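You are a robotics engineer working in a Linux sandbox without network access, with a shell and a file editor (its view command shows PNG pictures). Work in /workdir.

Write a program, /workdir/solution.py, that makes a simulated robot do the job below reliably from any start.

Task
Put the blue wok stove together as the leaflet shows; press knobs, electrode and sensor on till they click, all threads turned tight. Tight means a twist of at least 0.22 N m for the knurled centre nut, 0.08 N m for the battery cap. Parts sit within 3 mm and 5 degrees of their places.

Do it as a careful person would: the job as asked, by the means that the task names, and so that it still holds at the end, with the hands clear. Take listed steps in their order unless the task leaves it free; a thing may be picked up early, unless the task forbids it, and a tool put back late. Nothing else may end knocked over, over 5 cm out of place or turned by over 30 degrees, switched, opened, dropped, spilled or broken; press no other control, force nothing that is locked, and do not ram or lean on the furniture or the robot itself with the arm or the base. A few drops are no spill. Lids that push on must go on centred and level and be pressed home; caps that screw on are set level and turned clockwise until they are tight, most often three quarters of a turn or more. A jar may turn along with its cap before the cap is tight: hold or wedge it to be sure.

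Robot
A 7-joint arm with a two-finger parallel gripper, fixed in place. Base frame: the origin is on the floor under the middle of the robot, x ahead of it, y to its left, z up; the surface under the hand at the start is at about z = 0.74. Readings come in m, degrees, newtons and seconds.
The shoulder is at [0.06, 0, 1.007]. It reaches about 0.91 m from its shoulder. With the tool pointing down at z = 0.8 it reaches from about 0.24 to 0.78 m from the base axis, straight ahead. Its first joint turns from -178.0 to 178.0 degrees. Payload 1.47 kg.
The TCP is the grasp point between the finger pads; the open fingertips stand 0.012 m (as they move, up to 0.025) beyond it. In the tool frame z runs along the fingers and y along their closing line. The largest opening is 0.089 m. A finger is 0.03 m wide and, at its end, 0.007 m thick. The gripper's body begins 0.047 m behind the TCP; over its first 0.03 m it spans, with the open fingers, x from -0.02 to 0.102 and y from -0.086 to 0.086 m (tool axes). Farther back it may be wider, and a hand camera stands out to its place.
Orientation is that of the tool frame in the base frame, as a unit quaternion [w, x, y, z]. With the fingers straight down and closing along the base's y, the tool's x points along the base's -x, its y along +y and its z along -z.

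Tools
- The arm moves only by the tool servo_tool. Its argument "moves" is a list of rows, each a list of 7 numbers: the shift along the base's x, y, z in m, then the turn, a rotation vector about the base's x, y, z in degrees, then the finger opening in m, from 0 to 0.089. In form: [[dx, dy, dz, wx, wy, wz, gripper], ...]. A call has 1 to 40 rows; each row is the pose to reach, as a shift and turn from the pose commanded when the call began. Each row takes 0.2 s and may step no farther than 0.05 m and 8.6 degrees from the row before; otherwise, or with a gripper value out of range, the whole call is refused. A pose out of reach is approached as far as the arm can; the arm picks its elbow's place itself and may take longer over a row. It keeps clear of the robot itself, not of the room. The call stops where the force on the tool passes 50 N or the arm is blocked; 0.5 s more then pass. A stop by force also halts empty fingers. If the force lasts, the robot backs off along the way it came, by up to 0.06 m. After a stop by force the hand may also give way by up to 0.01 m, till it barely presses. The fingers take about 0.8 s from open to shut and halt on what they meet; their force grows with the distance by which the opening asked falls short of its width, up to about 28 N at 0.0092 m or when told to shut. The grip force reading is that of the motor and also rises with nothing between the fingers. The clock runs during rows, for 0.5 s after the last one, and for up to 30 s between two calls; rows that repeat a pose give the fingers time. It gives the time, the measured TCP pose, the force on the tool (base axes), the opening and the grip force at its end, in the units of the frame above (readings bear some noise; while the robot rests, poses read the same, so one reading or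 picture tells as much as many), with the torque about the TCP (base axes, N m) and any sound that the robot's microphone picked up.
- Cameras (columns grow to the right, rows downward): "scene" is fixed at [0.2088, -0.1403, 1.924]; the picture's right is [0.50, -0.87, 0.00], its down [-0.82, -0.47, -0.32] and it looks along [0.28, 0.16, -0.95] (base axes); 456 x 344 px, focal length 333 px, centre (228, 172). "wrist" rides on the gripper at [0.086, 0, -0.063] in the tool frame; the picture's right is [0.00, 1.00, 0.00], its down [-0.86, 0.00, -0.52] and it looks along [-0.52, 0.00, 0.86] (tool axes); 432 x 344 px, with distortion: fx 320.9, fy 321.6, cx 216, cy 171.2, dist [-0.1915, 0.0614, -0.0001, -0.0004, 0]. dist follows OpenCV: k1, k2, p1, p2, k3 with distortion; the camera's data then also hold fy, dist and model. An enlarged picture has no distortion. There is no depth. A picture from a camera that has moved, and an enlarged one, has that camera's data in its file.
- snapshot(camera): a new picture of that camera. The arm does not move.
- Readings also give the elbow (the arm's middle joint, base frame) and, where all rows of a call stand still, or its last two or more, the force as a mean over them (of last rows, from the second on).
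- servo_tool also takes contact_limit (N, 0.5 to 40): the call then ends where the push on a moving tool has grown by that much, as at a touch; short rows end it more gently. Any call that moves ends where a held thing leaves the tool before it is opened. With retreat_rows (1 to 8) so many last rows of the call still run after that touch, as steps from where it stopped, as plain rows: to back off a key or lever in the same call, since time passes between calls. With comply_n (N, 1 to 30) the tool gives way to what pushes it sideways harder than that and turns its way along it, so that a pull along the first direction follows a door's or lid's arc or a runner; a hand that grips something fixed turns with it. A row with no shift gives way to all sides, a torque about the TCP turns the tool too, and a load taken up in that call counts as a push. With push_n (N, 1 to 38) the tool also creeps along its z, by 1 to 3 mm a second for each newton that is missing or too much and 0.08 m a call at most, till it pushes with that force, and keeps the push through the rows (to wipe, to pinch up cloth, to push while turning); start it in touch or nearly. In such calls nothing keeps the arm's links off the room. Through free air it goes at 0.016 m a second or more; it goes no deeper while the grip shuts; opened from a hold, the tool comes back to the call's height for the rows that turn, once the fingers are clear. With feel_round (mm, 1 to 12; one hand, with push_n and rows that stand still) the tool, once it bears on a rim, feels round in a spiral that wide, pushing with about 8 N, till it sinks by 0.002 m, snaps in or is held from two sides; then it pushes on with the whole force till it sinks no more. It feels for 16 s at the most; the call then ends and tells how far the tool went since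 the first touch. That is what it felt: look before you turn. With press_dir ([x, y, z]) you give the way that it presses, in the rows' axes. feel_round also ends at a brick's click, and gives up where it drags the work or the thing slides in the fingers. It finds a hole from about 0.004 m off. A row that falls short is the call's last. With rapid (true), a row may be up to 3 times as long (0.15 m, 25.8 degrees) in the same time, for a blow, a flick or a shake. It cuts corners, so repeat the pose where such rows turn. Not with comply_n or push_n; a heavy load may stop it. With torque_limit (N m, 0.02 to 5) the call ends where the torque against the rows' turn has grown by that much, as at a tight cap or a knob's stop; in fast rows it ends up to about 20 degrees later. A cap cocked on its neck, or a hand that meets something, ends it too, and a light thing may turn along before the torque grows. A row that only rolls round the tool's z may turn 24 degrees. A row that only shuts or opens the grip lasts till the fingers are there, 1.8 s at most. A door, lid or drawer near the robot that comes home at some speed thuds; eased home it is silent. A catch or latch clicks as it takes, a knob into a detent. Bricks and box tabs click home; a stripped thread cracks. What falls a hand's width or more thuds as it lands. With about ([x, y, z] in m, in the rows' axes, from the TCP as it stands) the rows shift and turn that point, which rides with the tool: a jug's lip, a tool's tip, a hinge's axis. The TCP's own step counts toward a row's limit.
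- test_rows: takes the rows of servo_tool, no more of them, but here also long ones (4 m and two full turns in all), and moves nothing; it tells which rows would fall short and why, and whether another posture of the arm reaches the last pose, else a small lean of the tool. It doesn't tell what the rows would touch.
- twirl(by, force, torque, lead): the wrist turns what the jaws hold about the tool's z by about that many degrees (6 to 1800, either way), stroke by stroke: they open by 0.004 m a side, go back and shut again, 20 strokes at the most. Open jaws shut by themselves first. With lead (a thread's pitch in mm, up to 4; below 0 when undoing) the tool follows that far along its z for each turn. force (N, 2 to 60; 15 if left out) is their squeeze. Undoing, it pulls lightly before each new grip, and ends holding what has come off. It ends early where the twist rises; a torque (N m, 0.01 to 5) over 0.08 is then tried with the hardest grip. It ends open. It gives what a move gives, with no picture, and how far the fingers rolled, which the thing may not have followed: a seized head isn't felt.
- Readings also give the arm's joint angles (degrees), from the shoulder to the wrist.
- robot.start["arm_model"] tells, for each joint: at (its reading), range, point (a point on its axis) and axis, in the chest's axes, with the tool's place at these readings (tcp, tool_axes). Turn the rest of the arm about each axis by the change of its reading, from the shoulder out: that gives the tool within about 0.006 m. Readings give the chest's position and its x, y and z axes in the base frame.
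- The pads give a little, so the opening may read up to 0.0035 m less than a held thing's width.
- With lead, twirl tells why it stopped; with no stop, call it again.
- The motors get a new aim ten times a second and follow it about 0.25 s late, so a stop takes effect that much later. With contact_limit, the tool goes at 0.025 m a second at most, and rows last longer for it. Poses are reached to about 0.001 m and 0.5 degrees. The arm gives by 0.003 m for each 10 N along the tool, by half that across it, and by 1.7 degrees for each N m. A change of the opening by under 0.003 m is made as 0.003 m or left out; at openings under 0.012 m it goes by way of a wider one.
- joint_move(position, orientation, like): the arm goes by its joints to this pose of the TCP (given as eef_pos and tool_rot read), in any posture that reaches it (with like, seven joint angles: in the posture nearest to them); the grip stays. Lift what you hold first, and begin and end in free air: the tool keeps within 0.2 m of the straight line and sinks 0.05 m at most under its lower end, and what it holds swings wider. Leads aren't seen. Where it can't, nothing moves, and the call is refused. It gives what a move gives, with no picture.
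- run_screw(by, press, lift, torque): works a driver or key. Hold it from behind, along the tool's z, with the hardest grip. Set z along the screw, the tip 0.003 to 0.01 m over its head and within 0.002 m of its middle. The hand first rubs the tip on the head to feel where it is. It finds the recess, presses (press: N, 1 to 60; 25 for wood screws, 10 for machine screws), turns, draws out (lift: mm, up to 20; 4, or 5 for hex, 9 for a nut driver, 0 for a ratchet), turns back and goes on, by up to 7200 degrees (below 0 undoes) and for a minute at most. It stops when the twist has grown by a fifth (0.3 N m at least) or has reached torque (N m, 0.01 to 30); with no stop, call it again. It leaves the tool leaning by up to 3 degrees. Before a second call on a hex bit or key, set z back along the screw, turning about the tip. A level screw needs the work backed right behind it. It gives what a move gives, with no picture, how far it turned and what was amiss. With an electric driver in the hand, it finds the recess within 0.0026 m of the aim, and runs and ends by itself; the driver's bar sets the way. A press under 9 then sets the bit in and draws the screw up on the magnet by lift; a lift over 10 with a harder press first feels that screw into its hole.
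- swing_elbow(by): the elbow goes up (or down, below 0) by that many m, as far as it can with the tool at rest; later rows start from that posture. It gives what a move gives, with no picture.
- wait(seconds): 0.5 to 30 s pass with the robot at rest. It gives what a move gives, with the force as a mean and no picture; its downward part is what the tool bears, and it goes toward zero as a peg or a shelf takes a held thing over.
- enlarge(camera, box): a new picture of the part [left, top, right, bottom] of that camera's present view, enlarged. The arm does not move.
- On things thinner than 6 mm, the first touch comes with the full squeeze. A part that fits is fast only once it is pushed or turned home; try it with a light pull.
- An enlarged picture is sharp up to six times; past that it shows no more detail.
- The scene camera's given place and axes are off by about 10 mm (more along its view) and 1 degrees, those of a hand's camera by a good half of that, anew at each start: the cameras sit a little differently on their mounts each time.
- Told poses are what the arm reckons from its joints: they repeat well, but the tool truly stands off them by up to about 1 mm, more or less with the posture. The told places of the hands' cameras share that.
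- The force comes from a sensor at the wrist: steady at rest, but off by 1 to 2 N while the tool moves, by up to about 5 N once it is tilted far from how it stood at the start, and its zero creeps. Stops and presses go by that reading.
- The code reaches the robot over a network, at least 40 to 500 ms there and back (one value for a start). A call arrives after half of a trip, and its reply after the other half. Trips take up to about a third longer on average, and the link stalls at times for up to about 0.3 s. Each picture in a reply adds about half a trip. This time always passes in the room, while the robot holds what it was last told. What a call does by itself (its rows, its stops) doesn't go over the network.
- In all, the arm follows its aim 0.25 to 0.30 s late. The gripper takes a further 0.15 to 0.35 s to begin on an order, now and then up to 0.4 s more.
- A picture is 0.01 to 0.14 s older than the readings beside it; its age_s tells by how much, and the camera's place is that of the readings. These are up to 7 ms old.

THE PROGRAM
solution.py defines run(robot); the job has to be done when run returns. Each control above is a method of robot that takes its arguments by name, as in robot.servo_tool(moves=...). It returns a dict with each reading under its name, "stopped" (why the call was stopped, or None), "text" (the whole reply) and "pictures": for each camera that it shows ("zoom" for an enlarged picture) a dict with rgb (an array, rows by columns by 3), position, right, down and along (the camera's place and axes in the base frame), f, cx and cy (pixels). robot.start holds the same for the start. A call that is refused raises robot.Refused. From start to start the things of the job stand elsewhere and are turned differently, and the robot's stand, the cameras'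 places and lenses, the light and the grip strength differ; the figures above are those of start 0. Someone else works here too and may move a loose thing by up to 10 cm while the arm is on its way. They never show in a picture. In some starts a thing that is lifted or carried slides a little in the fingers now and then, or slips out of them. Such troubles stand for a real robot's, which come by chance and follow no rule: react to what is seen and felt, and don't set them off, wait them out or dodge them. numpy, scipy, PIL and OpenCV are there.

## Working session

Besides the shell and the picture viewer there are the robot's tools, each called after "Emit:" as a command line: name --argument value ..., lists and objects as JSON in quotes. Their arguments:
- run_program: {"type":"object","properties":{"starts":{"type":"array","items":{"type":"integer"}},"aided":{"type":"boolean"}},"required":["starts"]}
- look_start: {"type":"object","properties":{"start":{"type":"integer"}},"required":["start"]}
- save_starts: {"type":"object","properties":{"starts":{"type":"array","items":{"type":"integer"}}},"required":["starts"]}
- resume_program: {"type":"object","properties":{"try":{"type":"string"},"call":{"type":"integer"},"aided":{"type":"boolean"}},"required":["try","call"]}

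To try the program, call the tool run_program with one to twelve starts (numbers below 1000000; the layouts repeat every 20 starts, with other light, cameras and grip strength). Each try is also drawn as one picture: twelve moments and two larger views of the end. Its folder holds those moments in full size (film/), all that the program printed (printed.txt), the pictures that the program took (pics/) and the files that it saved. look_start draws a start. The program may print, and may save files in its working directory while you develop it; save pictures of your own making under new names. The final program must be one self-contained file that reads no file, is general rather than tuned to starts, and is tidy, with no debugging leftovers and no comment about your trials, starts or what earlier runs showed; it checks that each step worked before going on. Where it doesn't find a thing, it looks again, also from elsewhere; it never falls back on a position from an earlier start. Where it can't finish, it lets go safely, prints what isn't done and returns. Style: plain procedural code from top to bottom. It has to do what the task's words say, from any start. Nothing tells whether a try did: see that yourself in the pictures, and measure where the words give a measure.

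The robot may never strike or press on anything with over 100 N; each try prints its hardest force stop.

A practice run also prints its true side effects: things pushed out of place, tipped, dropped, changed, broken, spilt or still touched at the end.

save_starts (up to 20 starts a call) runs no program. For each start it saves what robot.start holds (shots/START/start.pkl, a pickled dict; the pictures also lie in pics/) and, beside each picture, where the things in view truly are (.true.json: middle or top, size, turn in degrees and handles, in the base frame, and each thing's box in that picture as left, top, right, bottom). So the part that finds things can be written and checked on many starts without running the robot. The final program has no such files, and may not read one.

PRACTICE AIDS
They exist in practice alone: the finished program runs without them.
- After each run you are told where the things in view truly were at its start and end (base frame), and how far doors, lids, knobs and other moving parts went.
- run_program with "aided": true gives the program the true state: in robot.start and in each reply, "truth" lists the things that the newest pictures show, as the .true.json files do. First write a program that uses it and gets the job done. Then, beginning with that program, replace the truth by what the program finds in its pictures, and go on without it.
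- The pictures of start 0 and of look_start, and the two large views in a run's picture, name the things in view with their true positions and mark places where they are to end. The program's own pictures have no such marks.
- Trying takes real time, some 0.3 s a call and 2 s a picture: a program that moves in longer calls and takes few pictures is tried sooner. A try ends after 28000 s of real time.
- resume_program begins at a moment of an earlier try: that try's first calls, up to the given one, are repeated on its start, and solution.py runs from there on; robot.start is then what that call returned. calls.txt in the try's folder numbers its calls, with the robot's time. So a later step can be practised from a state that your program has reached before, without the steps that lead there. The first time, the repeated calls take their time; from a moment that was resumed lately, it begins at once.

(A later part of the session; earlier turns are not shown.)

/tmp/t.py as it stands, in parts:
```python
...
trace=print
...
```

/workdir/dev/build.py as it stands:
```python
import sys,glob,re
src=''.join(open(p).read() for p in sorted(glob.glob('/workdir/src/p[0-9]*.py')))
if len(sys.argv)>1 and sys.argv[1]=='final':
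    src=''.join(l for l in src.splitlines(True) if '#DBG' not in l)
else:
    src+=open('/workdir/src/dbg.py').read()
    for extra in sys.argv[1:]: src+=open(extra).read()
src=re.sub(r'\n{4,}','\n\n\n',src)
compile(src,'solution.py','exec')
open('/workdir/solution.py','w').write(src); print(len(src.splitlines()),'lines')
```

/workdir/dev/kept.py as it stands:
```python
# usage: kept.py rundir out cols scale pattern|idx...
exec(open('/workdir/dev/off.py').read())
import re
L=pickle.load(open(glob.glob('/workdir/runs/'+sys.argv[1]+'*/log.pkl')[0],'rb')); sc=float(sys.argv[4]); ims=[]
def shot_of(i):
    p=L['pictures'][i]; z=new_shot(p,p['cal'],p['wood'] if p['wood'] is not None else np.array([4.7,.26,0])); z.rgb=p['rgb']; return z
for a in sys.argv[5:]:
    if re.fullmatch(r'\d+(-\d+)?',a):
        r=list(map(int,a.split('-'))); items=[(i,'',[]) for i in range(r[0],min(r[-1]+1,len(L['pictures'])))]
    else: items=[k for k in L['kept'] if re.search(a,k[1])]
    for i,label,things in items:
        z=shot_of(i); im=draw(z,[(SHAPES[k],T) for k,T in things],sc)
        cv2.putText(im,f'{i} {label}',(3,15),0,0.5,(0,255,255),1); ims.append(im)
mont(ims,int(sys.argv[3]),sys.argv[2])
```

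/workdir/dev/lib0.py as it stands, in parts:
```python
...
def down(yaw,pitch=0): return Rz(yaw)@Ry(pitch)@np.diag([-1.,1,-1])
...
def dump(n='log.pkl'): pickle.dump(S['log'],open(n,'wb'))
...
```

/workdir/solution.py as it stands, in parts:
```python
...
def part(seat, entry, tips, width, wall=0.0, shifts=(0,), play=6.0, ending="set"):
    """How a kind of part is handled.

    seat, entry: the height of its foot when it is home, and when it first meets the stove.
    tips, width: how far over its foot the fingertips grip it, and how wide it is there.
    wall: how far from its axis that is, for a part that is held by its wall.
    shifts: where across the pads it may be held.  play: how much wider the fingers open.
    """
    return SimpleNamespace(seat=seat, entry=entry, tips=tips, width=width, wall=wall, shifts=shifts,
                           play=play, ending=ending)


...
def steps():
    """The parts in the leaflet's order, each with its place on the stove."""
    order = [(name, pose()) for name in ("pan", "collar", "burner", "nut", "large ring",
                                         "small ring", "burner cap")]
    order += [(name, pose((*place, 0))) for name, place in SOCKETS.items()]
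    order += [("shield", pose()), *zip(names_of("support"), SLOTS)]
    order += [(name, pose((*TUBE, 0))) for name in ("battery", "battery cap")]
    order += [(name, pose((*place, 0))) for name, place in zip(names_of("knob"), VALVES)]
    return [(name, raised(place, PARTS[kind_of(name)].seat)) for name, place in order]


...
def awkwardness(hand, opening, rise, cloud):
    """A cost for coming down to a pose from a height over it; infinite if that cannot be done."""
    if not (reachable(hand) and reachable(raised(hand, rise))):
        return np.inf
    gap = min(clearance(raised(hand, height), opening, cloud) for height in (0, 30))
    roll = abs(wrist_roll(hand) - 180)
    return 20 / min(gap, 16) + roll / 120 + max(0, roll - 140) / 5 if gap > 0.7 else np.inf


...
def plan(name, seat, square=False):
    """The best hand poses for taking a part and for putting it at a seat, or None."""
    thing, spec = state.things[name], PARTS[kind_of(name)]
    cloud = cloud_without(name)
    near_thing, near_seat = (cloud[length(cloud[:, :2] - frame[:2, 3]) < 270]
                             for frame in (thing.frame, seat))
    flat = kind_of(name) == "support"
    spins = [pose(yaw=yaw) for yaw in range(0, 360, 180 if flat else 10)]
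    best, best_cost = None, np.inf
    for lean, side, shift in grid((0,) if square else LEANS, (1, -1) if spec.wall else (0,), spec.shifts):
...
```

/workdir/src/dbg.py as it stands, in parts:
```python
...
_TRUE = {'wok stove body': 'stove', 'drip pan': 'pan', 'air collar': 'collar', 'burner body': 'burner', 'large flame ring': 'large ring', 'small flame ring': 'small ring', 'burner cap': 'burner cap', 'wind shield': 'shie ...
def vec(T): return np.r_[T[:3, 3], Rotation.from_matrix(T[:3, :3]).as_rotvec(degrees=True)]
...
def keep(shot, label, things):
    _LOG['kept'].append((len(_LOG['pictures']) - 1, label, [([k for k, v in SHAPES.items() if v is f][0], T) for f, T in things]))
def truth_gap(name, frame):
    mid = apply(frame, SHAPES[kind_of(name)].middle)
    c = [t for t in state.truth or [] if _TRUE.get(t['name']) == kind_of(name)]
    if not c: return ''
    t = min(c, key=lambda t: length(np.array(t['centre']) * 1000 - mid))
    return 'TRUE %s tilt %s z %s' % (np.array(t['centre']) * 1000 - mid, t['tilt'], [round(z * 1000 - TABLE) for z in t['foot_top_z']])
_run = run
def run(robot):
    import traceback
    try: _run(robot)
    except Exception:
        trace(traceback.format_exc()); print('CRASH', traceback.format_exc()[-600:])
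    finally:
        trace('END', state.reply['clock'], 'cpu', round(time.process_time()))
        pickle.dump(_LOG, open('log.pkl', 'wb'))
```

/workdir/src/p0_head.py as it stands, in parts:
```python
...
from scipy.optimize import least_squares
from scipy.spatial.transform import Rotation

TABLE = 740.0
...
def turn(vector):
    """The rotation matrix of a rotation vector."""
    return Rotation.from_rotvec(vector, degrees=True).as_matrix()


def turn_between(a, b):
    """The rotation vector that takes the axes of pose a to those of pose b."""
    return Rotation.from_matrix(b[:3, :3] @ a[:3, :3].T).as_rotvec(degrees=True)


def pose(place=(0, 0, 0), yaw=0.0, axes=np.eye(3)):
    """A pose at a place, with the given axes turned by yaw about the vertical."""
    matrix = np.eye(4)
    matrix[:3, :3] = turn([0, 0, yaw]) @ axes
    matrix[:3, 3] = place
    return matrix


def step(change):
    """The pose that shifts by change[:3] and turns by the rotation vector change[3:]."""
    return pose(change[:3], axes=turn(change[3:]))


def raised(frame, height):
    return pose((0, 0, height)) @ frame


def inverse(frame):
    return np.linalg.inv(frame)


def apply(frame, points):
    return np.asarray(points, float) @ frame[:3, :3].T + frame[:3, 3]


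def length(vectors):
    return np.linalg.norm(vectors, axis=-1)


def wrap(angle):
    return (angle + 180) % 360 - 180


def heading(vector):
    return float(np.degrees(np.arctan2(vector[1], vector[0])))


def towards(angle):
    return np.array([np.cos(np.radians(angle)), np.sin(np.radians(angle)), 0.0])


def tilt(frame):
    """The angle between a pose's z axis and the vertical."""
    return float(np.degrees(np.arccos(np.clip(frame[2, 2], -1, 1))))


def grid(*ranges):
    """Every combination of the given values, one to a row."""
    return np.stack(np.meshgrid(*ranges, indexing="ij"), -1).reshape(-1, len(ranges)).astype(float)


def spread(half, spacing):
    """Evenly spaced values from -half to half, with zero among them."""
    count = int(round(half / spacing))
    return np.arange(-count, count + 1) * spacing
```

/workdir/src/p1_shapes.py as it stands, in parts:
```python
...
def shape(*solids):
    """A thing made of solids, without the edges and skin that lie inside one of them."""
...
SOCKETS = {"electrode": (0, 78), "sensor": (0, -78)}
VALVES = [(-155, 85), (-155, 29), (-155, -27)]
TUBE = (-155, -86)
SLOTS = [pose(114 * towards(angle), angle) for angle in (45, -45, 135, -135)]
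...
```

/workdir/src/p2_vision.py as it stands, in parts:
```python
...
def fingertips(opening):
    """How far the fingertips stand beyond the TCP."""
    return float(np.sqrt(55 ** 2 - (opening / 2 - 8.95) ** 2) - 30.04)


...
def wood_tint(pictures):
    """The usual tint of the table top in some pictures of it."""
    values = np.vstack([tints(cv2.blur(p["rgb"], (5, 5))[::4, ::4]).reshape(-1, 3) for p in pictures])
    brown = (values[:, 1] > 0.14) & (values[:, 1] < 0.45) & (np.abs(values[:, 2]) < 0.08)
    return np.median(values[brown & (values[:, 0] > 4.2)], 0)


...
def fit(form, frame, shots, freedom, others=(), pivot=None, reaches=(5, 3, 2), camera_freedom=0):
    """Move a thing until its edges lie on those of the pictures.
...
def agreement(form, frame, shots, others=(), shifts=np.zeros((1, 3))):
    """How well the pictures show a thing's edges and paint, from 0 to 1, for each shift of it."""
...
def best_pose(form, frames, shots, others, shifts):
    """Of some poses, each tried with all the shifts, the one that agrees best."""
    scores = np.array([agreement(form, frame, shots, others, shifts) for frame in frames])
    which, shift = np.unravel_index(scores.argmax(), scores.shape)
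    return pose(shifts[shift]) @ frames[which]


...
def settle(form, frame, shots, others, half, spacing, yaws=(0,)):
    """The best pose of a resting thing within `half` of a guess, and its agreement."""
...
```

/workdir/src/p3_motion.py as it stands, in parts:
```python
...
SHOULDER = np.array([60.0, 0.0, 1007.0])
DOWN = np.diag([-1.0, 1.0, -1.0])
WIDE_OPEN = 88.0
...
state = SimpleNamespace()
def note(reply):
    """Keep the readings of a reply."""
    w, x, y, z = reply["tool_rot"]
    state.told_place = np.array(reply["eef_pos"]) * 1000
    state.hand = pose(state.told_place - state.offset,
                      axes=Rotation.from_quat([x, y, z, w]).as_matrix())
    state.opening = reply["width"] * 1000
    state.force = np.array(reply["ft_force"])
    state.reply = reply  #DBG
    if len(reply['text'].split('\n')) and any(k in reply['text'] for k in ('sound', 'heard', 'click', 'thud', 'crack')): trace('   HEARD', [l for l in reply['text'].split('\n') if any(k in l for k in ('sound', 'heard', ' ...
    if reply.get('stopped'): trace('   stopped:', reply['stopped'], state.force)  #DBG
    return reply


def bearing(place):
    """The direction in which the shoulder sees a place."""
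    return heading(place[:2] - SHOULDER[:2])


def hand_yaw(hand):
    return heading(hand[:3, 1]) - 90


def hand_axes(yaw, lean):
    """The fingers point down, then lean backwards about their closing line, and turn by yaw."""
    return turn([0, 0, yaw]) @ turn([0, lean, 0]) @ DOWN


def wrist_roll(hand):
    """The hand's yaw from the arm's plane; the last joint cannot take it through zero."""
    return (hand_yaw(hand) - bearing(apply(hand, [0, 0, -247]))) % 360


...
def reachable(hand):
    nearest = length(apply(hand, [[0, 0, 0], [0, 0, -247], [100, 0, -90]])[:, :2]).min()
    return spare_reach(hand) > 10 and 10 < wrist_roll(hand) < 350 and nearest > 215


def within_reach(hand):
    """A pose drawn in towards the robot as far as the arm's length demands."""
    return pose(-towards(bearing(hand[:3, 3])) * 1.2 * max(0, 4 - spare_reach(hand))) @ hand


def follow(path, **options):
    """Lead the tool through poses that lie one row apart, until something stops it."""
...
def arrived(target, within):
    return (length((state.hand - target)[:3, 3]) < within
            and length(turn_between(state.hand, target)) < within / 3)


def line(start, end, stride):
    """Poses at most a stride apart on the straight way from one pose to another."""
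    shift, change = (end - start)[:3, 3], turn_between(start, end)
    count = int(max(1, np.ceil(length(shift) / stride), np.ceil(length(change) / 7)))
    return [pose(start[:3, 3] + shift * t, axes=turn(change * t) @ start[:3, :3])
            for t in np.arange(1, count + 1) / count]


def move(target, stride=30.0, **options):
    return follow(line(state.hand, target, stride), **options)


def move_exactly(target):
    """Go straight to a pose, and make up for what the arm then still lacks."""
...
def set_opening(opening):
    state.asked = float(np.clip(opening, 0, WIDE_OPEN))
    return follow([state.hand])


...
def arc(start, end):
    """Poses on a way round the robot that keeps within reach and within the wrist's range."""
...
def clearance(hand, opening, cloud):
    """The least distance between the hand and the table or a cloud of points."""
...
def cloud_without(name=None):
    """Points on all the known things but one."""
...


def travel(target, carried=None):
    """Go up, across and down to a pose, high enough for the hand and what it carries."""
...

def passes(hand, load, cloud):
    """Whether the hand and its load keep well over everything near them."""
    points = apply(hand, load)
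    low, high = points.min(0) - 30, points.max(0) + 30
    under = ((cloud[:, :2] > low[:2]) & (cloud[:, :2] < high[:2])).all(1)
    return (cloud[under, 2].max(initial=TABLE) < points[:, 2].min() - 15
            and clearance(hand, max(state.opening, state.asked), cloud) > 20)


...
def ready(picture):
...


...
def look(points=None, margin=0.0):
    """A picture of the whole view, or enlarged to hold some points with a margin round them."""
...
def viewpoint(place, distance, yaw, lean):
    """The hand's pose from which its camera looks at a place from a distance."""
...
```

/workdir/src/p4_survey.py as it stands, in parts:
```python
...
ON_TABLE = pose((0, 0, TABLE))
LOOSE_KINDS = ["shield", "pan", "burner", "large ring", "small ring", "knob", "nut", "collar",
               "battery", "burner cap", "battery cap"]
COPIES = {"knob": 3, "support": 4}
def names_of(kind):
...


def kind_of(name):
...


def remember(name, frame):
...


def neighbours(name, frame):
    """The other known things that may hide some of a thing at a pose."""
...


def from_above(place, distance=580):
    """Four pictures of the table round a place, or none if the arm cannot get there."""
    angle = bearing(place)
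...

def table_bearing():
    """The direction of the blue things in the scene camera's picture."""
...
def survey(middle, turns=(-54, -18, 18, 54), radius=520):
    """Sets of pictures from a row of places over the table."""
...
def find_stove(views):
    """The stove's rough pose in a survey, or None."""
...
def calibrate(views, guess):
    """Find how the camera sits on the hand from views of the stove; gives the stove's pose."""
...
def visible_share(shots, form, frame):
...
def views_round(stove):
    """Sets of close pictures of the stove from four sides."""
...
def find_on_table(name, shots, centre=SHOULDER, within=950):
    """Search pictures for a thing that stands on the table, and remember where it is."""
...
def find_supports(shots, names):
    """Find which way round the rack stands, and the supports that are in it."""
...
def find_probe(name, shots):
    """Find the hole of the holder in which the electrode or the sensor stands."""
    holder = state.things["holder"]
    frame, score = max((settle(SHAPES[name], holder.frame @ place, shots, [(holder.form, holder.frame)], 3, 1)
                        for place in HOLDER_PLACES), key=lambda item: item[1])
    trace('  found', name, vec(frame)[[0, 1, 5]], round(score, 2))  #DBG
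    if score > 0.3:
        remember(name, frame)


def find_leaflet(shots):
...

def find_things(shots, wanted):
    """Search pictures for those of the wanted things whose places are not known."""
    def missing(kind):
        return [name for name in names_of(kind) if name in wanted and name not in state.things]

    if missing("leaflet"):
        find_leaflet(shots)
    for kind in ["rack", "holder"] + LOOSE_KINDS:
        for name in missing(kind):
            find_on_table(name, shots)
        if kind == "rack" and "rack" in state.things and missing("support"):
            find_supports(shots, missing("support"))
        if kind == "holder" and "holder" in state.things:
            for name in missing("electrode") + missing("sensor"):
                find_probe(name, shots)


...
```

View /workdir/tmp/a.png

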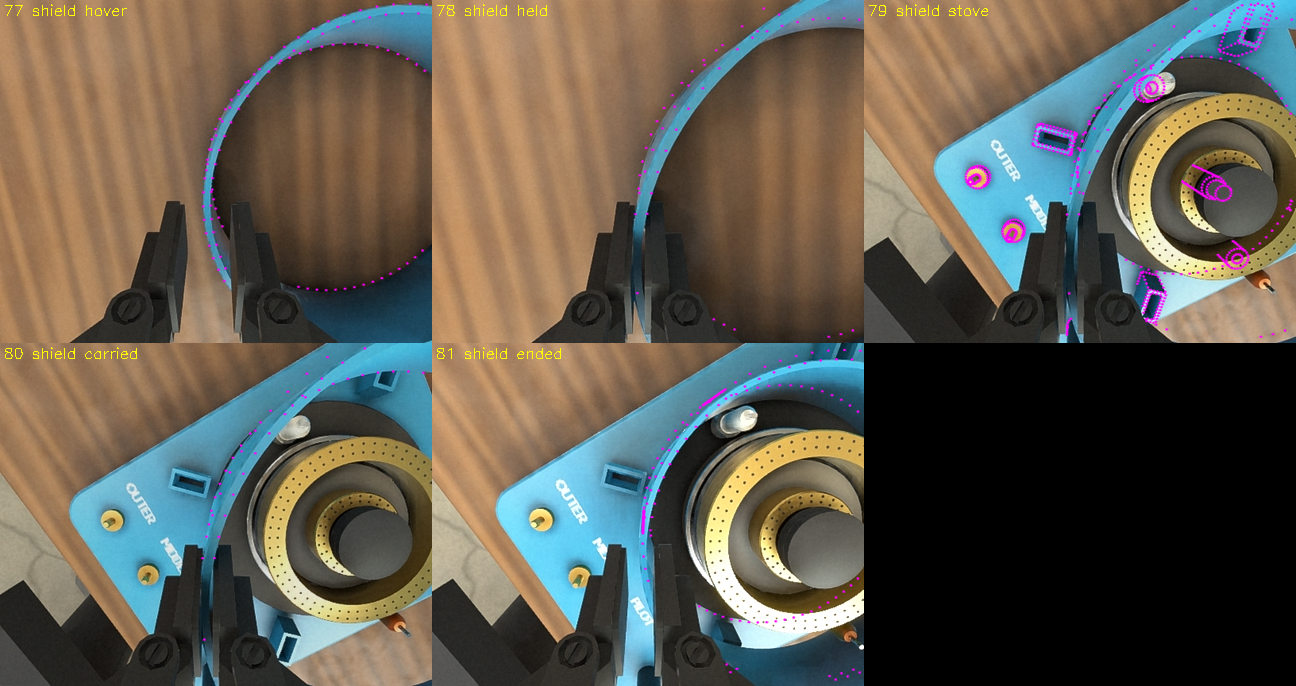

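```bash
cd /workdir && python3 dev/kept.py 013_start9 tmp/a.png 4 0.8 "support [134] (hover|held|stove|carried)"
```

```text
(no output)
```

View /workdir/tmp/a.png

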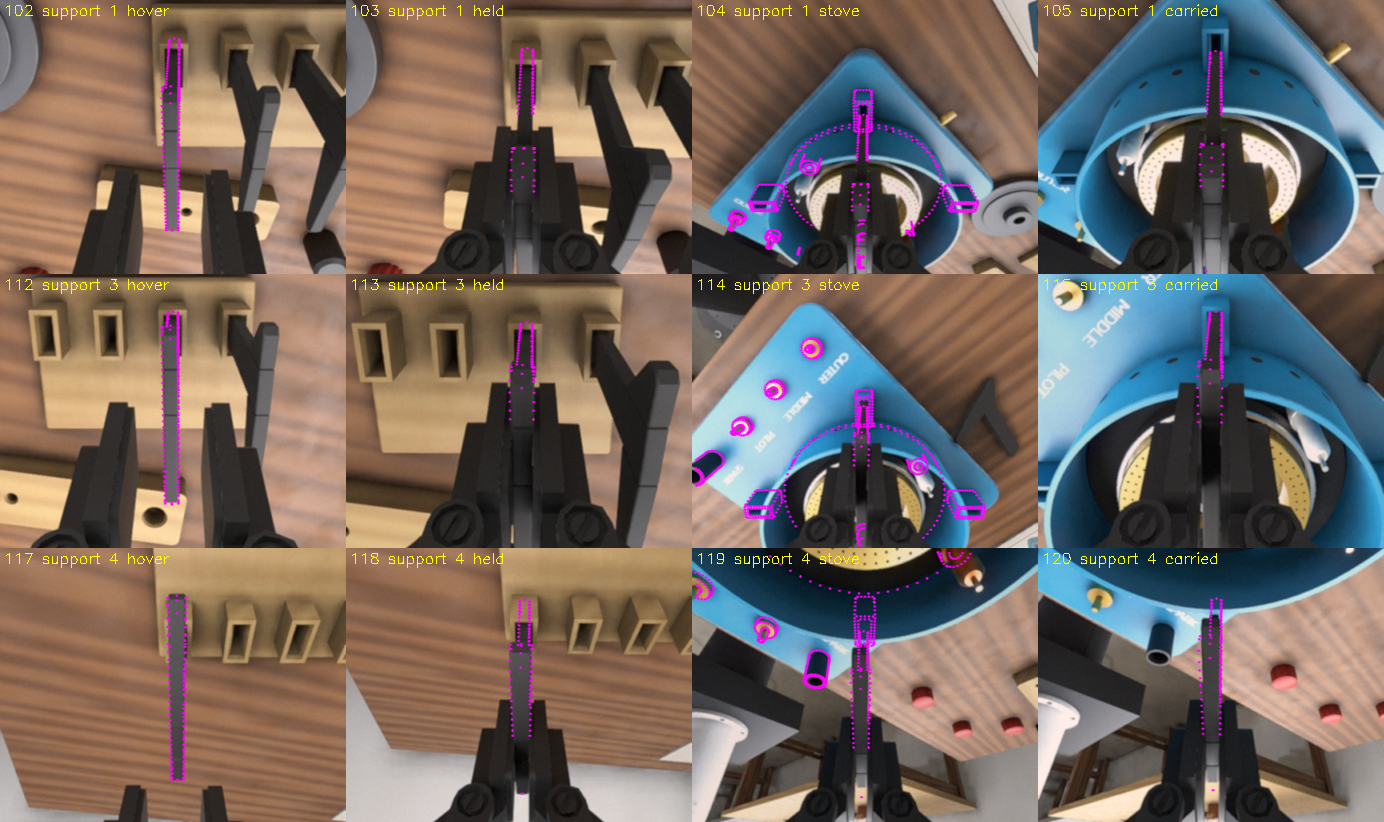

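```bash
cd /workdir && cat > src/p5_job.py <<'E'

# ---------------------------------------------------------------------------------------------
# The parts, and how to hold them
# ---------------------------------------------------------------------------------------------

def part(seat, entry, band, width, wall=0.0, shifts=(0,), play=6.0, touch=8.0, give=0.0):
    """How a kind of part is handled.

    seat, entry: the height of its foot when it is home, and when it first meets the stove.
    band, width: between which heights over its foot it is gripped, and how wide it is there.
    wall: how far from its axis that is, for a part that is held by its wall.
    shifts: where across the pads it may be held.  play: how much wider the fingers open.
    touch: the force in N that ends its way down.  give: how far it then is still to be driven.
    """
    return SimpleNamespace(seat=seat, entry=entry, band=band, width=width, wall=wall, shifts=shifts,
                           play=play, touch=touch, give=give)


PARTS = {
    "pan": part(46, 104, (5, 18), 5.6, wall=63, touch=4),
    "collar": part(49, 104, (3, 18), 30),
    "burner": part(67, 104, (17, 28), 35.5),
    "nut": part(95, 104, (3, 14), 33.6, give=8),
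    "large ring": part(79, 116, (8, 26), 16.8, wall=52.6, touch=5),
    "small ring": part(83, 116, (8, 20), 56, play=4),
    "burner cap": part(109, 116, (2.5, 13), 42),
    "electrode": part(52.3, 64, (22, 42), 13, shifts=(0, -6, 6), give=1.5),
    "sensor": part(52.3, 64, (22, 42), 13, shifts=(0, -6, 6), give=1.5),
    "shield": part(40, 108, (34, 60), 5.5, wall=94.85, touch=4),
    "support": part(40, 66, (72, 100), 6, touch=5),
    "battery": part(40, 72, (35, 50), 14.4),
    "battery cap": part(64, 90, (14, 31), 29.6, give=4),
    "knob": part(47, 60, (4, 19), 33.4, touch=16),
}
TIGHT = {"nut": 0.32, "battery cap": 0.13}
PITCH = 2.0
LEANS = (0, 7, -7, 14, -14, 20, -20, 26, -26, 32, -32)


def spec_of(name):
    return PARTS[kind_of(name)]


def is_flat(name):
    return kind_of(name) == "support"


def leaflet_order():
    """The parts in the leaflet's order, each with its place on the stove."""
    order = [(name, pose()) for name in ("pan", "collar", "burner", "nut", "large ring",
                                         "small ring", "burner cap")]
    order += [(name, pose((*place, 0))) for name, place in SOCKETS.items()]
    order += [("shield", pose()), *zip(names_of("support"), SLOTS)]
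    order += [(name, pose((*TUBE, 0))) for name in ("battery", "battery cap")]
    order += [(name, pose((*place, 0))) for name, place in zip(names_of("knob"), VALVES)]
    return {name: raised(place, spec_of(name).seat) for name, place in order}


PLACES = leaflet_order()


def seat_of(name):
    return state.things["stove"].frame @ PLACES[name]


def grip_on(spec, lean, side, shift):
    """The hand's pose in the frame of a part that it holds; no finger goes under the band."""
    middle, angle = np.mean(spec.band), np.radians(lean)
    depth = (middle - spec.band[0] - 16 * abs(np.sin(angle))) / np.cos(angle)
    return (pose((shift, side * spec.wall, middle), axes=hand_axes(0, lean))
            @ pose((0, 0, depth - fingertips(spec.width))))


def pick_opening(spec):
    return spec.width + spec.play + 8


def cloud_near(frame, without):
    cloud = cloud_without(without)
    return cloud[length(cloud[:, :2] - frame[:2, 3]) < 270]


def awkwardness(hand, opening, rise, cloud):
    """A cost for coming down to a pose from a height over it; infinite if that cannot be done."""
    if not (reachable(hand) and reachable(raised(hand, rise))):
        return np.inf
    gap = min(clearance(raised(hand, height), opening, cloud) for height in (0, 30))
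    roll = abs(wrist_roll(hand) - 180)
    return 20 / min(gap, 16) + roll / 120 + max(0, roll - 140) / 5 if gap > 0.7 else np.inf


def plan(name, seat, leans=LEANS):
    """The best hand poses for taking a part and for putting it at a seat, or None."""
    thing, spec = state.things[name], spec_of(name)
    near_thing, near_seat = cloud_near(thing.frame, name), cloud_near(seat, name)
    spins = [pose(yaw=yaw) for yaw in range(0, 360, 180 if is_flat(name) else 10)]
    best, best_cost = None, np.inf
    for lean, side, shift in grid(leans, (1, -1) if spec.wall else (0,), spec.shifts):
        cost = abs(lean) / 4 + abs(shift) / 6
        if cost + 2.5 > best_cost:
            continue
        grip = grip_on(spec, lean, side, shift)
        picks, puts = ([frame @ spin @ grip for spin in spins] for frame in (thing.frame, seat))
        pick_costs = np.array([awkwardness(hand, pick_opening(spec), 70, near_thing) for hand in picks])
        if np.isinf(pick_costs).all():
            continue
        put_costs = [awkwardness(hand, spec.width + spec.play, spec.entry - spec.seat + 25, near_seat)
                     for hand in puts]
        costs = cost + pick_costs[:, None] + put_costs
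        if is_flat(name):
            costs[~np.eye(2, dtype=bool)] = np.inf
        if costs.min() < best_cost:
            i, j = np.unravel_index(costs.argmin(), costs.shape)
            best, best_cost = (picks[i], puts[j]), costs.min()
            info = (lean, side, shift, round(wrist_roll(picks[i])), round(wrist_roll(puts[j])), round(clearance(picks[i], pick_opening(spec), near_thing), 1), round(clearance(puts[j], spec.width + spec.play, near_seat), 1))  #DBG
    trace('  plan', name, best and [float(x) for x in info], round(best_cost, 1))  #DBG
    return best


def free_spot(name):
    """A pose on the table, clear of everything and in easy reach, for a part to stand at."""
    thing = state.things[name]
    places = grid(spread(700, 15), spread(700, 15)) + SHOULDER[:2]
    places = places[[cv2.pointPolygonTest(state.table_top, tuple(place), False) > 0 for place in places]]
    room = cKDTree(cloud_without(name)[:, :2]).query(places)[0] - thing.form.radius
    costs = (3 * np.maximum(90 - room, 0) + np.abs(length(places - SHOULDER[:2]) - 450) / 2
             + length(places - thing.frame[:2, 3]) / 10)
    return pose((*places[costs.argmin()], TABLE))


# ---------------------------------------------------------------------------------------------
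# Picking up and putting down
# ---------------------------------------------------------------------------------------------

def holding():
    return state.asked == 0 and state.opening > 2


def look_at(name, margin=10.0):
    thing = state.things[name]
    return look(apply(thing.frame, thing.form.hull), margin)


def rise_over(name):
    """How far the hand must rise from its grip on a part to be clear of it."""
    return state.things[name].form.height - spec_of(name).band[0] + 25


def lose_sight_of(name):
    """Forget where a thing is, but keep where to look for it first."""
    state.last_seen = state.things.pop(name).frame[:3, 3]
    trace('  LOST', name, state.last_seen, peek(name))  #DBG


def take_hold(name, hand):
    """Come down on a part, see exactly where it is, and shut the fingers on it."""
    thing, spec = state.things[name], spec_of(name)
    grip = inverse(thing.frame) @ hand
    state.asked = pick_opening(spec)
    if not travel(raised(hand, rise_over(name))):
        return False
    shot = look_at(name)
    frame, score = settle(thing.form, thing.frame, [shot], neighbours(name, thing.frame), 5, 0.7,
                          (-1, 1) if is_flat(name) else (0,))
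    trace('  hover', vec(inverse(thing.frame) @ frame)[[0, 1, 5]], round(score, 2), truth_gap(name, frame))  #DBG
    keep(shot, name + ' hover', [(thing.form, frame)])  #DBG
    if score < 0.3:
        return False
    thing.frame, hand = frame, frame @ grip
    move_exactly(raised(hand, rise_over(name) - 20))
    move(hand, 4, contact_limit=7)
    trace('  down', vec(inverse(hand) @ state.hand), state.force)  #DBG
    if arrived(hand, 3):
        set_opening(0)
        trace('  shut', round(state.opening, 1), state.force)  #DBG
        if holding() and abs(state.opening - spec.width) < 4:
            return True
    let_go(name)
    return False


def let_go(name):
    spec = spec_of(name)
    set_opening(max(spec.width, state.opening if holding() else 0) + spec.play)
    move(within_reach(raised(state.hand, rise_over(name))), 10)


def pads():
    return state.hand @ pose((0, 0, 15))


def pick_up(name, hand):
    """Take a part, note how it sits in the fingers, and lift it."""
    if not take_hold(name, hand):
        lose_sight_of(name)
        return False
    thing = state.things[name]
    state.taken_from = thing.frame
    if is_flat(name):
        in_hand = inverse(state.hand) @ thing.frame
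        side = np.sign(in_hand[1, 1])
        up = in_hand[:3, 2] * [1, 0, 1] / length(in_hand[[0, 2], 2])
        state.in_hand = pose(in_hand[:3, 3] * [1, 0, 1], axes=np.c_[np.cross([0, side, 0], up), [0, side, 0], up])
    else:
        shot = look_at(name)
        others = neighbours(name, thing.frame)
        thing.frame, _ = settle(thing.form, thing.frame, [shot], others, 8 if spec_of(name).wall else 2, 0.5)
        state.in_hand = inverse(state.hand) @ thing.frame
        seen, score = fit_held(name, shot, thing.frame)
        state.seen_in_hand = inverse(state.hand) @ seen
        trace('  held', vec(inverse(state.taken_from) @ thing.frame)[:2], 'free', vec(state.seen_in_hand @ inverse(state.in_hand)), round(score, 2))  #DBG
        keep(shot, name + ' held', [(thing.form, thing.frame)])  #DBG
    move(raised(state.hand, 35), 5, contact_limit=15)
    return still_held(name)


def still_held(name):
    """Whether a part is still between the fingers."""
    state.things[name].frame = state.hand @ state.in_hand
    if not holding():
        lose_sight_of(name)
    return holding()


def fit_held(name, shot, guess):
    """The pose near a guess, and its agreement, of a part that can slide between the pads."""
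    form = state.things[name].form
    others = neighbours(name, guess)
    frame = fit(form, guess, [shot], (3, 1, 3, 1, 3, 1), others, pads(), reaches=(8, 5, 3, 2))
    return frame, float(agreement(form, frame, [shot], others)[0])


def measure_slide(name, view):
    """See how far a part has slid in the fingers since it was last looked at."""
    thing = state.things[name]
    before = state.hand @ state.seen_in_hand
    swung = [pads() @ step([0, 0, 0, 0, angle, 0]) @ inverse(pads()) @ before for angle in spread(12, 3)]
    shifts = grid(spread(7, 0.7), [0], np.arange(-4, 15, 0.7)) @ state.hand[:3, :3].T
    thing.frame = best_pose(thing.form, swung, [view], neighbours(name, before), shifts)
    shot = look(np.vstack([apply(frame, thing.form.hull) for frame in (before, thing.frame)]), 8)
    unmoved, slid = fit_held(name, shot, before), fit_held(name, shot, thing.frame)
    seen = slid[0] if slid[1] > 1.1 * unmoved[1] + 0.02 else unmoved[0]
    slide = inverse(state.hand) @ seen @ inverse(state.seen_in_hand)
    if length((seen - before)[:3, 3]) > 0.8 or length(turn_between(before, seen)) > 0.8:
        state.in_hand, state.seen_in_hand = slide @ state.in_hand, slide @ state.seen_in_hand
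    thing.frame = state.hand @ state.in_hand
    trace('  slide', vec(pose((0, 0, -15)) @ slide @ pose((0, 0, 15))), round(unmoved[1], 2), round(slid[1], 2), truth_gap(name, thing.frame))  #DBG
    keep(shot, name + ' carried', [(thing.form, seen)])  #DBG


def stove_from_here(view):
    """The stove's pose as a picture from close by shows it, or None if it has been moved."""
    stove = state.things["stove"]
    others = neighbours("stove", stove.frame)
    frame = best_pose(stove.form, [stove.frame], [view], others, grid(spread(2, 0.5), spread(2, 0.5), [0]))
    frame = fit(stove.form, frame, [view], (1, 1, 0, 0, 0, 0.1), others, pose(state.hand[:3, 3]))
    score = agreement(stove.form, frame, [view], others)[0]
    trace('  stove', vec(inverse(stove.frame) @ frame)[[0, 1, 5]], round(score, 2))  #DBG
    keep(view, 'stove', [(stove.form, frame)])  #DBG
    return frame if score > 0.25 else None


def feeling_pattern(name):
    """Where round its aim a part is tried in turn, if it meets a rim."""
    if is_flat(name):
        return [(x, y, 0) for y in (0, 2, -2) for x in (0, 3, -3, 6, -6, 9, -9, 12, -12)]
    return [(0, 0, 0)] * 2 + [radius * towards(angle) for radius in (1.3, 2.6) for angle in (0, 180, 90, 270)]


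def hand_for(name, seat):
    """The hand's pose that brings a held part to a seat; a round part keeps its turn."""
    if not is_flat(name):
        seat = seat @ pose(yaw=heading((inverse(seat) @ state.hand @ state.in_hand)[:3, 0]))
    return seat @ inverse(state.in_hand)


def off_centre(name):
    """Whether a part sits so askew in the fingers that the wrist cannot turn it on its axis."""
    middle = apply(state.in_hand, state.things[name].form.middle)
    return length(middle[:2]) > 1.5 or tilt(state.in_hand) < 177.5


def carry(name, hand, depth):
    """Take a held part to where it hangs over a seat that lies some depth down."""
    arrived_there = travel(raised(hand, depth + 22), name)
    return still_held(name) and arrived_there


def lower(name, seat, depth, give=0.0):
    """Let a held part down to a seat, trying all round it if the part meets a rim."""
    unseen_slide = 16 if is_flat(name) else 0
    for attempt, offset in enumerate(feeling_pattern(name)):
        if attempt and not is_flat(name):
            measure_slide(name, look())
        hand = hand_for(name, seat @ pose(offset))
        move_exactly(raised(hand, depth + 3 + unseen_slide))
        for _ in range(2):
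            if not holding() or state.hand[2, 3] < hand[2, 3] + give + 2.5:
                break
            move(raised(hand, -4), 2, contact_limit=spec_of(name).touch)
        height = state.hand[2, 3] - hand[2, 3] - give
        trace('  lowered', np.round(offset, 1), vec(inverse(hand) @ state.hand)[:2], round(height, 1), state.force)  #DBG
        if not still_held(name):
            return False
        if height < 2.5 + unseen_slide:
            return True
        move(raised(state.hand, hand[2, 3] + depth + 6 + unseen_slide - state.hand[2, 3]), 5)
    return False


def set_down(name, seat, hand):
    """Put a held part somewhere off the stove, and let go of it."""
    depth = 24 if seat[2, 3] > TABLE + 4 else 6
    if carry(name, hand, depth):
        if not is_flat(name):
            measure_slide(name, look())
        lower(name, seat, depth)
    if holding():
        let_go(name)


def bring_nearer(name):
    """Move a part to where the hand can take it squarely."""
    spot = free_spot(name)
    hands = plan(name, spot)
    if hands and pick_up(name, hands[0]):
        set_down(name, spot, hands[1])


# ---------------------------------------------------------------------------------------------
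# Fitting and fastening
# ---------------------------------------------------------------------------------------------

def put_on_stove(name, hand):
    """Set a held part on its place; it is still held afterwards, unless it has slipped out."""
    spec = spec_of(name)
    depth = spec.entry - spec.seat
    if not carry(name, hand, depth):
        return False
    view = look()
    stove = stove_from_here(view)
    if stove is None:
        state.stove_moved = True
        return False
    if not is_flat(name):
        measure_slide(name, view)
    if name in TIGHT and off_centre(name):
        return False
    return lower(name, stove @ PLACES[name], depth, spec.give)


def push_till_click(forces):
    """Push straight down, harder each time, until the part clicks home."""
    for force in forces:
        if not state.clicked:
            move(raised(state.hand, -22), 1.5, contact_limit=force)
            trace('  pushed', force, round(state.hand[2, 3] - TABLE, 1), state.force)  #DBG
    return state.clicked


def upright_hands(place, opening):
    """The poses all round of a hand that points straight down with its fingertips at a place."""
    return [raised(pose(place, yaw, DOWN), fingertips(opening)) for yaw in range(0, 360, 5)]


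def press_knob(name):
    """Press a knob home with the tips of the shut fingers."""
    thing = state.things[name]
    cloud = cloud_near(thing.frame, name)
    hand = min(upright_hands(apply(thing.frame, [0, 0, thing.form.height]), 0),
               key=lambda hand: awkwardness(raised(hand, -3), 0, 30, cloud))
    set_opening(0)
    return travel(raised(hand, 8)) and push_till_click((33, 40))


def screw_tight(name):
    """Turn a held nut or cap clockwise, in strokes that keep clear of its neighbours."""
    spec, cloud = spec_of(name), cloud_near(state.hand, name)
    axis = (state.hand @ state.in_hand)[:3, 3]
    hands = upright_hands([*axis[:2], state.hand[2, 3] - fingertips(spec.width)], spec.width)
    costs = np.array([awkwardness(raised(hand, -spec.give), spec.width + 10, 0, cloud) for hand in hands])
    strokes = sum(np.roll(costs, shift) for shift in range(110 // 5 + 1))
    begin = hands[int(strokes.argmin())]
    if np.isinf(strokes.min()):
        return False
    turned_by, stops = 0.0, 0
    while stops < 2 and turned_by < 360 * spec.give / PITCH + 720:
        set_opening(spec.width + 8)
        hand = raised(begin, -min(PITCH * turned_by / 360, spec.give))
        swivel(hand, spec.width + 8, cloud)
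        reply = note(state.robot.twirl(by=110, force=20, torque=TIGHT[name], lead=PITCH))
        state.asked = spec.width + 8
        turned_by += -wrap(hand_yaw(state.hand) - hand_yaw(hand))
        stops = stops + 1 if "torque" in (reply["stopped"] or "") else 0
        if reply["stopped"] and not stops:
            break
    trace('  screwed', round(turned_by), stops, state.force)  #DBG
    return stops == 2


def swivel(target, opening, cloud):
    """Turn the open hand about a part to another pose; over the top, if something is in the way."""
    way = arc(state.hand, target)
    if all(clearance(hand, opening, cloud) > 3 for hand in way):
        follow(way)
    else:
        move(raised(state.hand, 45), 10)
        travel(raised(target, 45))
    move_exactly(target)


def sits_right(name):
    """Look at a part that has been let go, and tell whether it is at its place."""
    thing = state.things[name]
    if is_flat(name):
        middle = apply(seat_of(name), thing.form.middle)
        travel(min((viewpoint(middle, 230, heading(seat_of(name)[:3, 0]) + side, 0) for side in (90, -90)),
                   key=lambda hand: abs(wrist_roll(hand) - 180)))
    stove = stove_from_here(look())
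    seat = thing.frame = seat_of(name) if stove is None else stove @ PLACES[name]
    shot = look_at(name, 14)
    others = neighbours(name, seat)
    leaning = [seat @ step([0, 0, 0, 0, angle, 0]) for angle in (spread(9, 1) if is_flat(name) else (0,))]
    shifts = grid(spread(2, 1), spread(2, 1), np.arange(-3, 10, 0.5))
    frame = fit(thing.form, best_pose(thing.form, leaning, [shot], others, shifts), [shot], (2, 2, 2, 2, 2, is_flat(name)), others)
    score = agreement(thing.form, frame, [shot], others)[0]
    gap = apply(frame, thing.form.middle) - apply(seat, thing.form.middle)
    trace('  ended', gap, round(tilt(frame), 1), round(score, 2), truth_gap(name, seat))  #DBG
    keep(shot, name + ' ended', [(thing.form, frame)])  #DBG
    thing.frame = frame
    if score < 0.25:
        lose_sight_of(name)
    return score >= 0.25 and length(gap) < 2.7 and tilt(frame) < 3.5


def fit_part(name):
    """One attempt at taking a part, putting it on the stove and fastening it there."""
    if not locate(name):
        return False
    hands = plan(name, seat_of(name), (0,) if name in TIGHT else LEANS)
    if hands is None:
        bring_nearer(name)
        return False
    state.clicked = False
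    if not pick_up(name, hands[0]):
        return False
    done = put_on_stove(name, hands[1]) and (name not in SOCKETS or push_till_click((25, 35)))
    if not done:
        if holding():
            set_down(name, state.taken_from, hands[0])
        return False
    if name in TIGHT:
        done = screw_tight(name)
    let_go(name)
    if kind_of(name) == "knob":
        done = press_knob(name)
        move(raised(state.hand, 25), 10)
        set_opening(60)
    return sits_right(name) and done


def run(robot):
    state.robot, state.things, state.fitted = robot, {}, []
    state.offset, state.calibration, state.asked = np.zeros(3), np.eye(4), WIDE_OPEN
    state.last_seen, state.stove_moved, state.clicked = None, False, False
    wrist = robot.start["pictures"]["wrist"]
    state.picture_size, state.focal = np.array(wrist["rgb"].shape[1::-1], float), wrist["f"]
    note(robot.start)
    look_over_table()
    for name in PLACES:
        trace('==', name, state.reply['clock'])  #DBG
        if not any(fit_part(name) for _ in range(5)):
            break
        state.fitted.append(name)
    rise_clear()
    undone = [name for name in PLACES if name not in state.fitted]
    print("Not done: " + ", ".join(undone) if undone else "The stove is put together.")
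    finale()  #DBG
E
python3 - <<'E'
p=open('/workdir/src/p0_head.py').read()
p=p.replace("from scipy.spatial.transform","from scipy.spatial import cKDTree\nfrom scipy.spatial.transform")
open('/workdir/src/p0_head.py','w').write(p)
p=open('/workdir/src/p3_motion.py').read()
p=p.replace('''    state.force = np.array(reply["ft_force"])
''','''    state.clicked |= "snap" in reply["text"] or "click" in reply["text"]
    state.force = np.array(reply["ft_force"])  #DBG
''')
p=p.replace("if reply.get('stopped'): trace('   stopped:', reply['stopped'], state.force)","if reply.get('stopped') and 'as was asked' not in reply['stopped'] and 'torque asked' not in reply['stopped']: trace('   stopped:', reply['stopped'], state.force)")
p=p.replace("points[:, 2].min() - 15","points[:, 2].min() - 20")
p=p.replace('''def passes(hand''','''def rise_clear():
    """Take the hand up, well over everything on the table."""
    height = TABLE + 330 - state.hand[2, 3]
    if height > 0:
        follow([within_reach(hand) for hand in line(state.hand, raised(state.hand, height), 30)])


def passes(hand''')
open('/workdir/src/p3_motion.py','w').write(p)
p=open('/workdir/src/p4_survey.py').read()
i=p.index('def find_things')
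p=p[:i]+'''def missing(kind=None):
    """The things, or those of one kind, whose places are not known."""
    return [name for name in ["leaflet", "rack", "holder", *PLACES]
            if name not in state.things and kind in (None, kind_of(name))]


def find_things(shots):
    """Search pictures for the things whose places are not known."""
    if missing("leaflet"):
        find_leaflet(shots)
    for kind in ["rack", "holder"] + LOOSE_KINDS:
        for name in missing(kind):
            find_on_table(name, shots)
        if kind == "rack" and "rack" in state.things and missing("support"):
            find_supports(shots, missing("support"))
        if kind == "holder" and "holder" in state.things:
            for name in missing("electrode") + missing("sensor"):
                find_probe(name, shots)


SURVEYS = (((-54, -18, 18, 54), 520), ((-72, -36, 0, 36, 72), 450), ((-45, -10, 25, 60), 570))


def look_over_table():
    """Find the stove, calibrate the camera on it, and find all the other things."""
    move(raised(state.hand, max(0, TABLE + 380 - state.hand[2, 3])))
    state.middle = table_bearing()
    views = []
    for turns, radius in SURVEYS:
        pictures = survey(state.middle, turns, radius)
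        if not views:
            state.wood = wood_tint(sum(pictures, []))
        views += [[ready(picture) for picture in view] for view in pictures]
        if "stove" not in state.things:
            stove = find_stove(views)
            if stove is not None:
                stove = calibrate(views + views_round(stove), stove)
            if stove is None:
                continue
            remember("stove", stove)
        find_things(sum(views, []))
        if not missing():
            break
    state.table_top = cv2.convexHull(np.float32([thing.frame[:2, 3] for thing in state.things.values()]))


def forget_what_has_moved(shots):
    """Forget the loose things that pictures should show where they were, but do not."""
    for name, thing in list(state.things.items()):
        if name not in ("stove", "leaflet", *state.fitted) and visible_share(shots, thing.form, thing.frame) > 0.8:
            frame, score = settle(thing.form, thing.frame, shots, neighbours(name, thing.frame), 3, 1)
            if score < 0.25:
                trace('  MOVED', name, round(score, 2))  #DBG
                del state.things[name]


def locate(name):
    """See to it that a part's place is known: look where it was last, then everywhere."""
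    if name in state.things:
        return True
    state.asked = WIDE_OPEN
    rise_clear()
    places = [] if state.last_seen is None else [state.last_seen]
    places += [SHOULDER + radius * towards(state.middle + angle) for turns, radius in SURVEYS[:2] for angle in turns]
    for place in places:
        radius = np.clip(length(place[:2] - SHOULDER[:2]), 380, 600)
        shots = [ready(picture) for picture in from_above(SHOULDER + radius * towards(bearing(place)), 520)]
        if shots:
            forget_what_has_moved(shots)
            find_things(shots)
        if name in state.things:
            return True
    raise Stop(name)  #DBG
    return False
'''
open('/workdir/src/p4_survey.py','w').write(p)
p=open('/workdir/src/dbg.py').read()
p=p.replace("_run = run\n",'''class Stop(Exception): pass
def peek(name):
    if state.truth is None: return ''
    r = state.robot.snapshot(camera='scene')
    return [(np.round(np.array(t['centre']) * 1000 - [0, 0, TABLE]), 'tilt', t['tilt']) for t in r.get('truth') or [] if _TRUE.get(t['name']) == kind_of(name)]
def finale():
    pass
_run = run
''').replace("    except Exception:","    except Stop as e:\n        trace('STOP', e); print('STOP', e)\n    except Exception:")
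open('/workdir/src/dbg.py','w').write(p)
E
python3 dev/build.py; cat /tmp/t.py | head -40
```

```text
1702 lines
import pickle,glob,sys,time,os
os.chdir('/tmp')
exec(open('/workdir/solution.py').read())
trace=print
o={}; exec(open('/workdir/dev/off.py').read(),o)
for s in map(int,sys.argv[1:]):
    L,T=o['survey_log'](s); t=time.time()
    for l in L: l['pic']['opening']=l['width']*1000
    state.things={}; state.calibration=np.eye(4); state.wood=wood_tint([l['pic'] for l in L if l['name']=='tile'])
    Z=[ready(l['pic']) for l in L if l['name']=='tile']; views=[Z[i:i+4] for i in range(0,16,4)]
    st=find_stove(views)
    st=calibrate(views+[[ready(l['pic'])] for l in L if l['name']=='stove'],st); remember('stove',st)
    find_things(Z,[n for n,_ in steps()]+['rack','holder','leaflet']); print(time.time()-t)
    for name,place in steps():
        plan(name,st@place,PARTS[kind_of(name)].ending=='screw'); state.things[name].frame=st@place
    print(time.time()-t)
```

```bash
cd /workdir && python3 - <<'E'
p=open('/workdir/src/p5_job.py').read()
a=p.index('def screw_tight'); b=p.index('def sits_right')
p=p[:a]+'''def screw_tight(name):
    """Turn a held nut or cap clockwise, stroke by stroke, until it twice resists the full twist."""
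    spec, begin = spec_of(name), state.hand
    turned_by, stops = 0.0, 0
    while turned_by < 360 * spec.give / PITCH + 720:
        reply = note(state.robot.twirl(by=STROKE, force=20, torque=TIGHT[name], lead=PITCH))
        turned_by += wrap(hand_yaw(begin) - hand_yaw(state.hand))
        stops = stops + 1 if "torque" in (reply["stopped"] or "") else 0
        set_opening(spec.width + spec.play)
        if stops == 2 or (reply["stopped"] and not stops):
            break
        move_exactly(raised(begin, -min(PITCH * turned_by / 360, spec.give)))
    trace('  screwed', round(turned_by), stops, state.force)  #DBG
    return stops == 2


'''+p[b:]
p=p.replace('33.6, give=8)','33.6, play=9, give=8)').replace('29.6, give=4)','29.6, play=9, give=4)')
p=p.replace('''PITCH = 2.0
''','''PITCH = 2.0
STROKE = 110
''')
p=p.replace('return spec.width + spec.play + 8','return spec.width + 14')
p=p.replace('''        costs = cost + pick_costs''','''        if name in TIGHT:
            put_costs = np.mean([np.roll(put_costs, n) for n in range(STROKE // 10 + 1)], 0)
        costs = cost + pick_costs''')
p=p.replace('''    move(raised(state.hand, 35), 5, contact_limit=15)
    return still_held(name)
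''','''    gripped = state.hand
    if move(raised(gripped, 35), 5, contact_limit=15)["stopped"] and holding():
        move(gripped, 5, contact_limit=10)
        let_go(name)
        return False
    return still_held(name)
''')
open('/workdir/src/p5_job.py','w').write(p)
E
python3 dev/build.py; cat > dev/plans.py <<'E'
import pickle,glob,sys,time,os
os.chdir('/tmp')
exec(open('/workdir/solution.py').read())
out=[]
def trace(*a): out.append(a)
o={}; exec(open('/workdir/dev/off.py').read(),o)
for s in map(int,sys.argv[1:]):
    f='/workdir/tmp/things%d.pkl'%s
    state.things={}; state.fitted=[]
    if not os.path.exists(f):
        L,T=o['survey_log'](s)
        for l in L: l['pic']['opening']=l['width']*1000
        state.calibration=np.eye(4); state.wood=wood_tint([l['pic'] for l in L if l['name']=='tile'])
        Z=[ready(l['pic']) for l in L if l['name']=='tile']; views=[Z[i:i+4] for i in range(0,16,4)]
        st=find_stove(views)
        st=calibrate(views+[[ready(l['pic'])] for l in L if l['name']=='stove'],st); remember('stove',st)
        find_things(Z); pickle.dump({k:t.frame for k,t in state.things.items()},open(f,'wb'))
    for k,T in pickle.load(open(f,'rb')).items(): remember(k,T)
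    state.table_top = cv2.convexHull(np.float32([thing.frame[:2, 3] for thing in state.things.values()]))
    line_=[str(missing())]
    for name in PLACES:
        out.clear()
        h=plan(name,seat_of(name),(0,) if name in TIGHT else LEANS)
        if h is None:
            spot=free_spot(name); h=plan(name,spot); line_.append('PARK %s %s'%(name,out[-1][2]))
            if h: state.things[name].frame=spot; h=plan(name,seat_of(name),(0,) if name in TIGHT else LEANS)
        i=out[-1][2]
        if h is None: line_.append('NONE '+name)
        elif abs(i[0])>=14 or i[5]<4 or i[6]<2: line_.append('%s L%d r%d/%d c%.1f/%.1f'%(name,i[0],i[3],i[4],i[5],i[6]))
        state.things[name].frame=seat_of(name)
    print(s,' | '.join(line_),flush=True)
E
(python3 dev/plans.py 0 1 2 3 4 5 6 7 8 9 > /tmp/p1.txt 2>&1 &) ; timeout 570 python3 dev/plans.py 10 11 12 13 14 15 16 17 18 19 > /tmp/p2.txt 2>&1; cat /tmp/p1.txt /tmp/p2.txt
```

```text
1689 lines
0 [] | support 4 L14 r205/46 c25.0/12.6
Traceback (most recent call last):
  File "/workdir/dev/plans.py", line 23, in <module>
    h=plan(name,seat_of(name),(0,) if name in TIGHT else LEANS)
  File "<string>", line 1281, in plan
KeyError: 'support 1'
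10 [] | shield L26 r198/224 c25.0/14.1
11 [] | burner L20 r185/175 c25.0/12.8 | PARK nut [14.0, 0.0, 0.0, 218.0, 247.0, 12.4, 25.0]
12 []
13 []
14 [] | PARK shield None | NONE shield
15 [] | support 4 L14 r223/50 c25.0/12.6
16 [] | PARK nut [14.0, 0.0, 0.0, 222.0, 237.0, 11.0, 25.0] | PARK battery cap [7.0, 0.0, 0.0, 178.0, 233.0, 25.0, 25.0]
17 [] | PARK battery cap [26.0, 0.0, 0.0, 201.0, 253.0, 6.9, 19.6]
18 [] | PARK burner cap None | NONE burner cap
19 [] | battery L14 r177/179 c25.0/5.1 | PARK battery cap [7.0, 0.0, 0.0, 180.0, 240.0, 25.0, 25.0]
```

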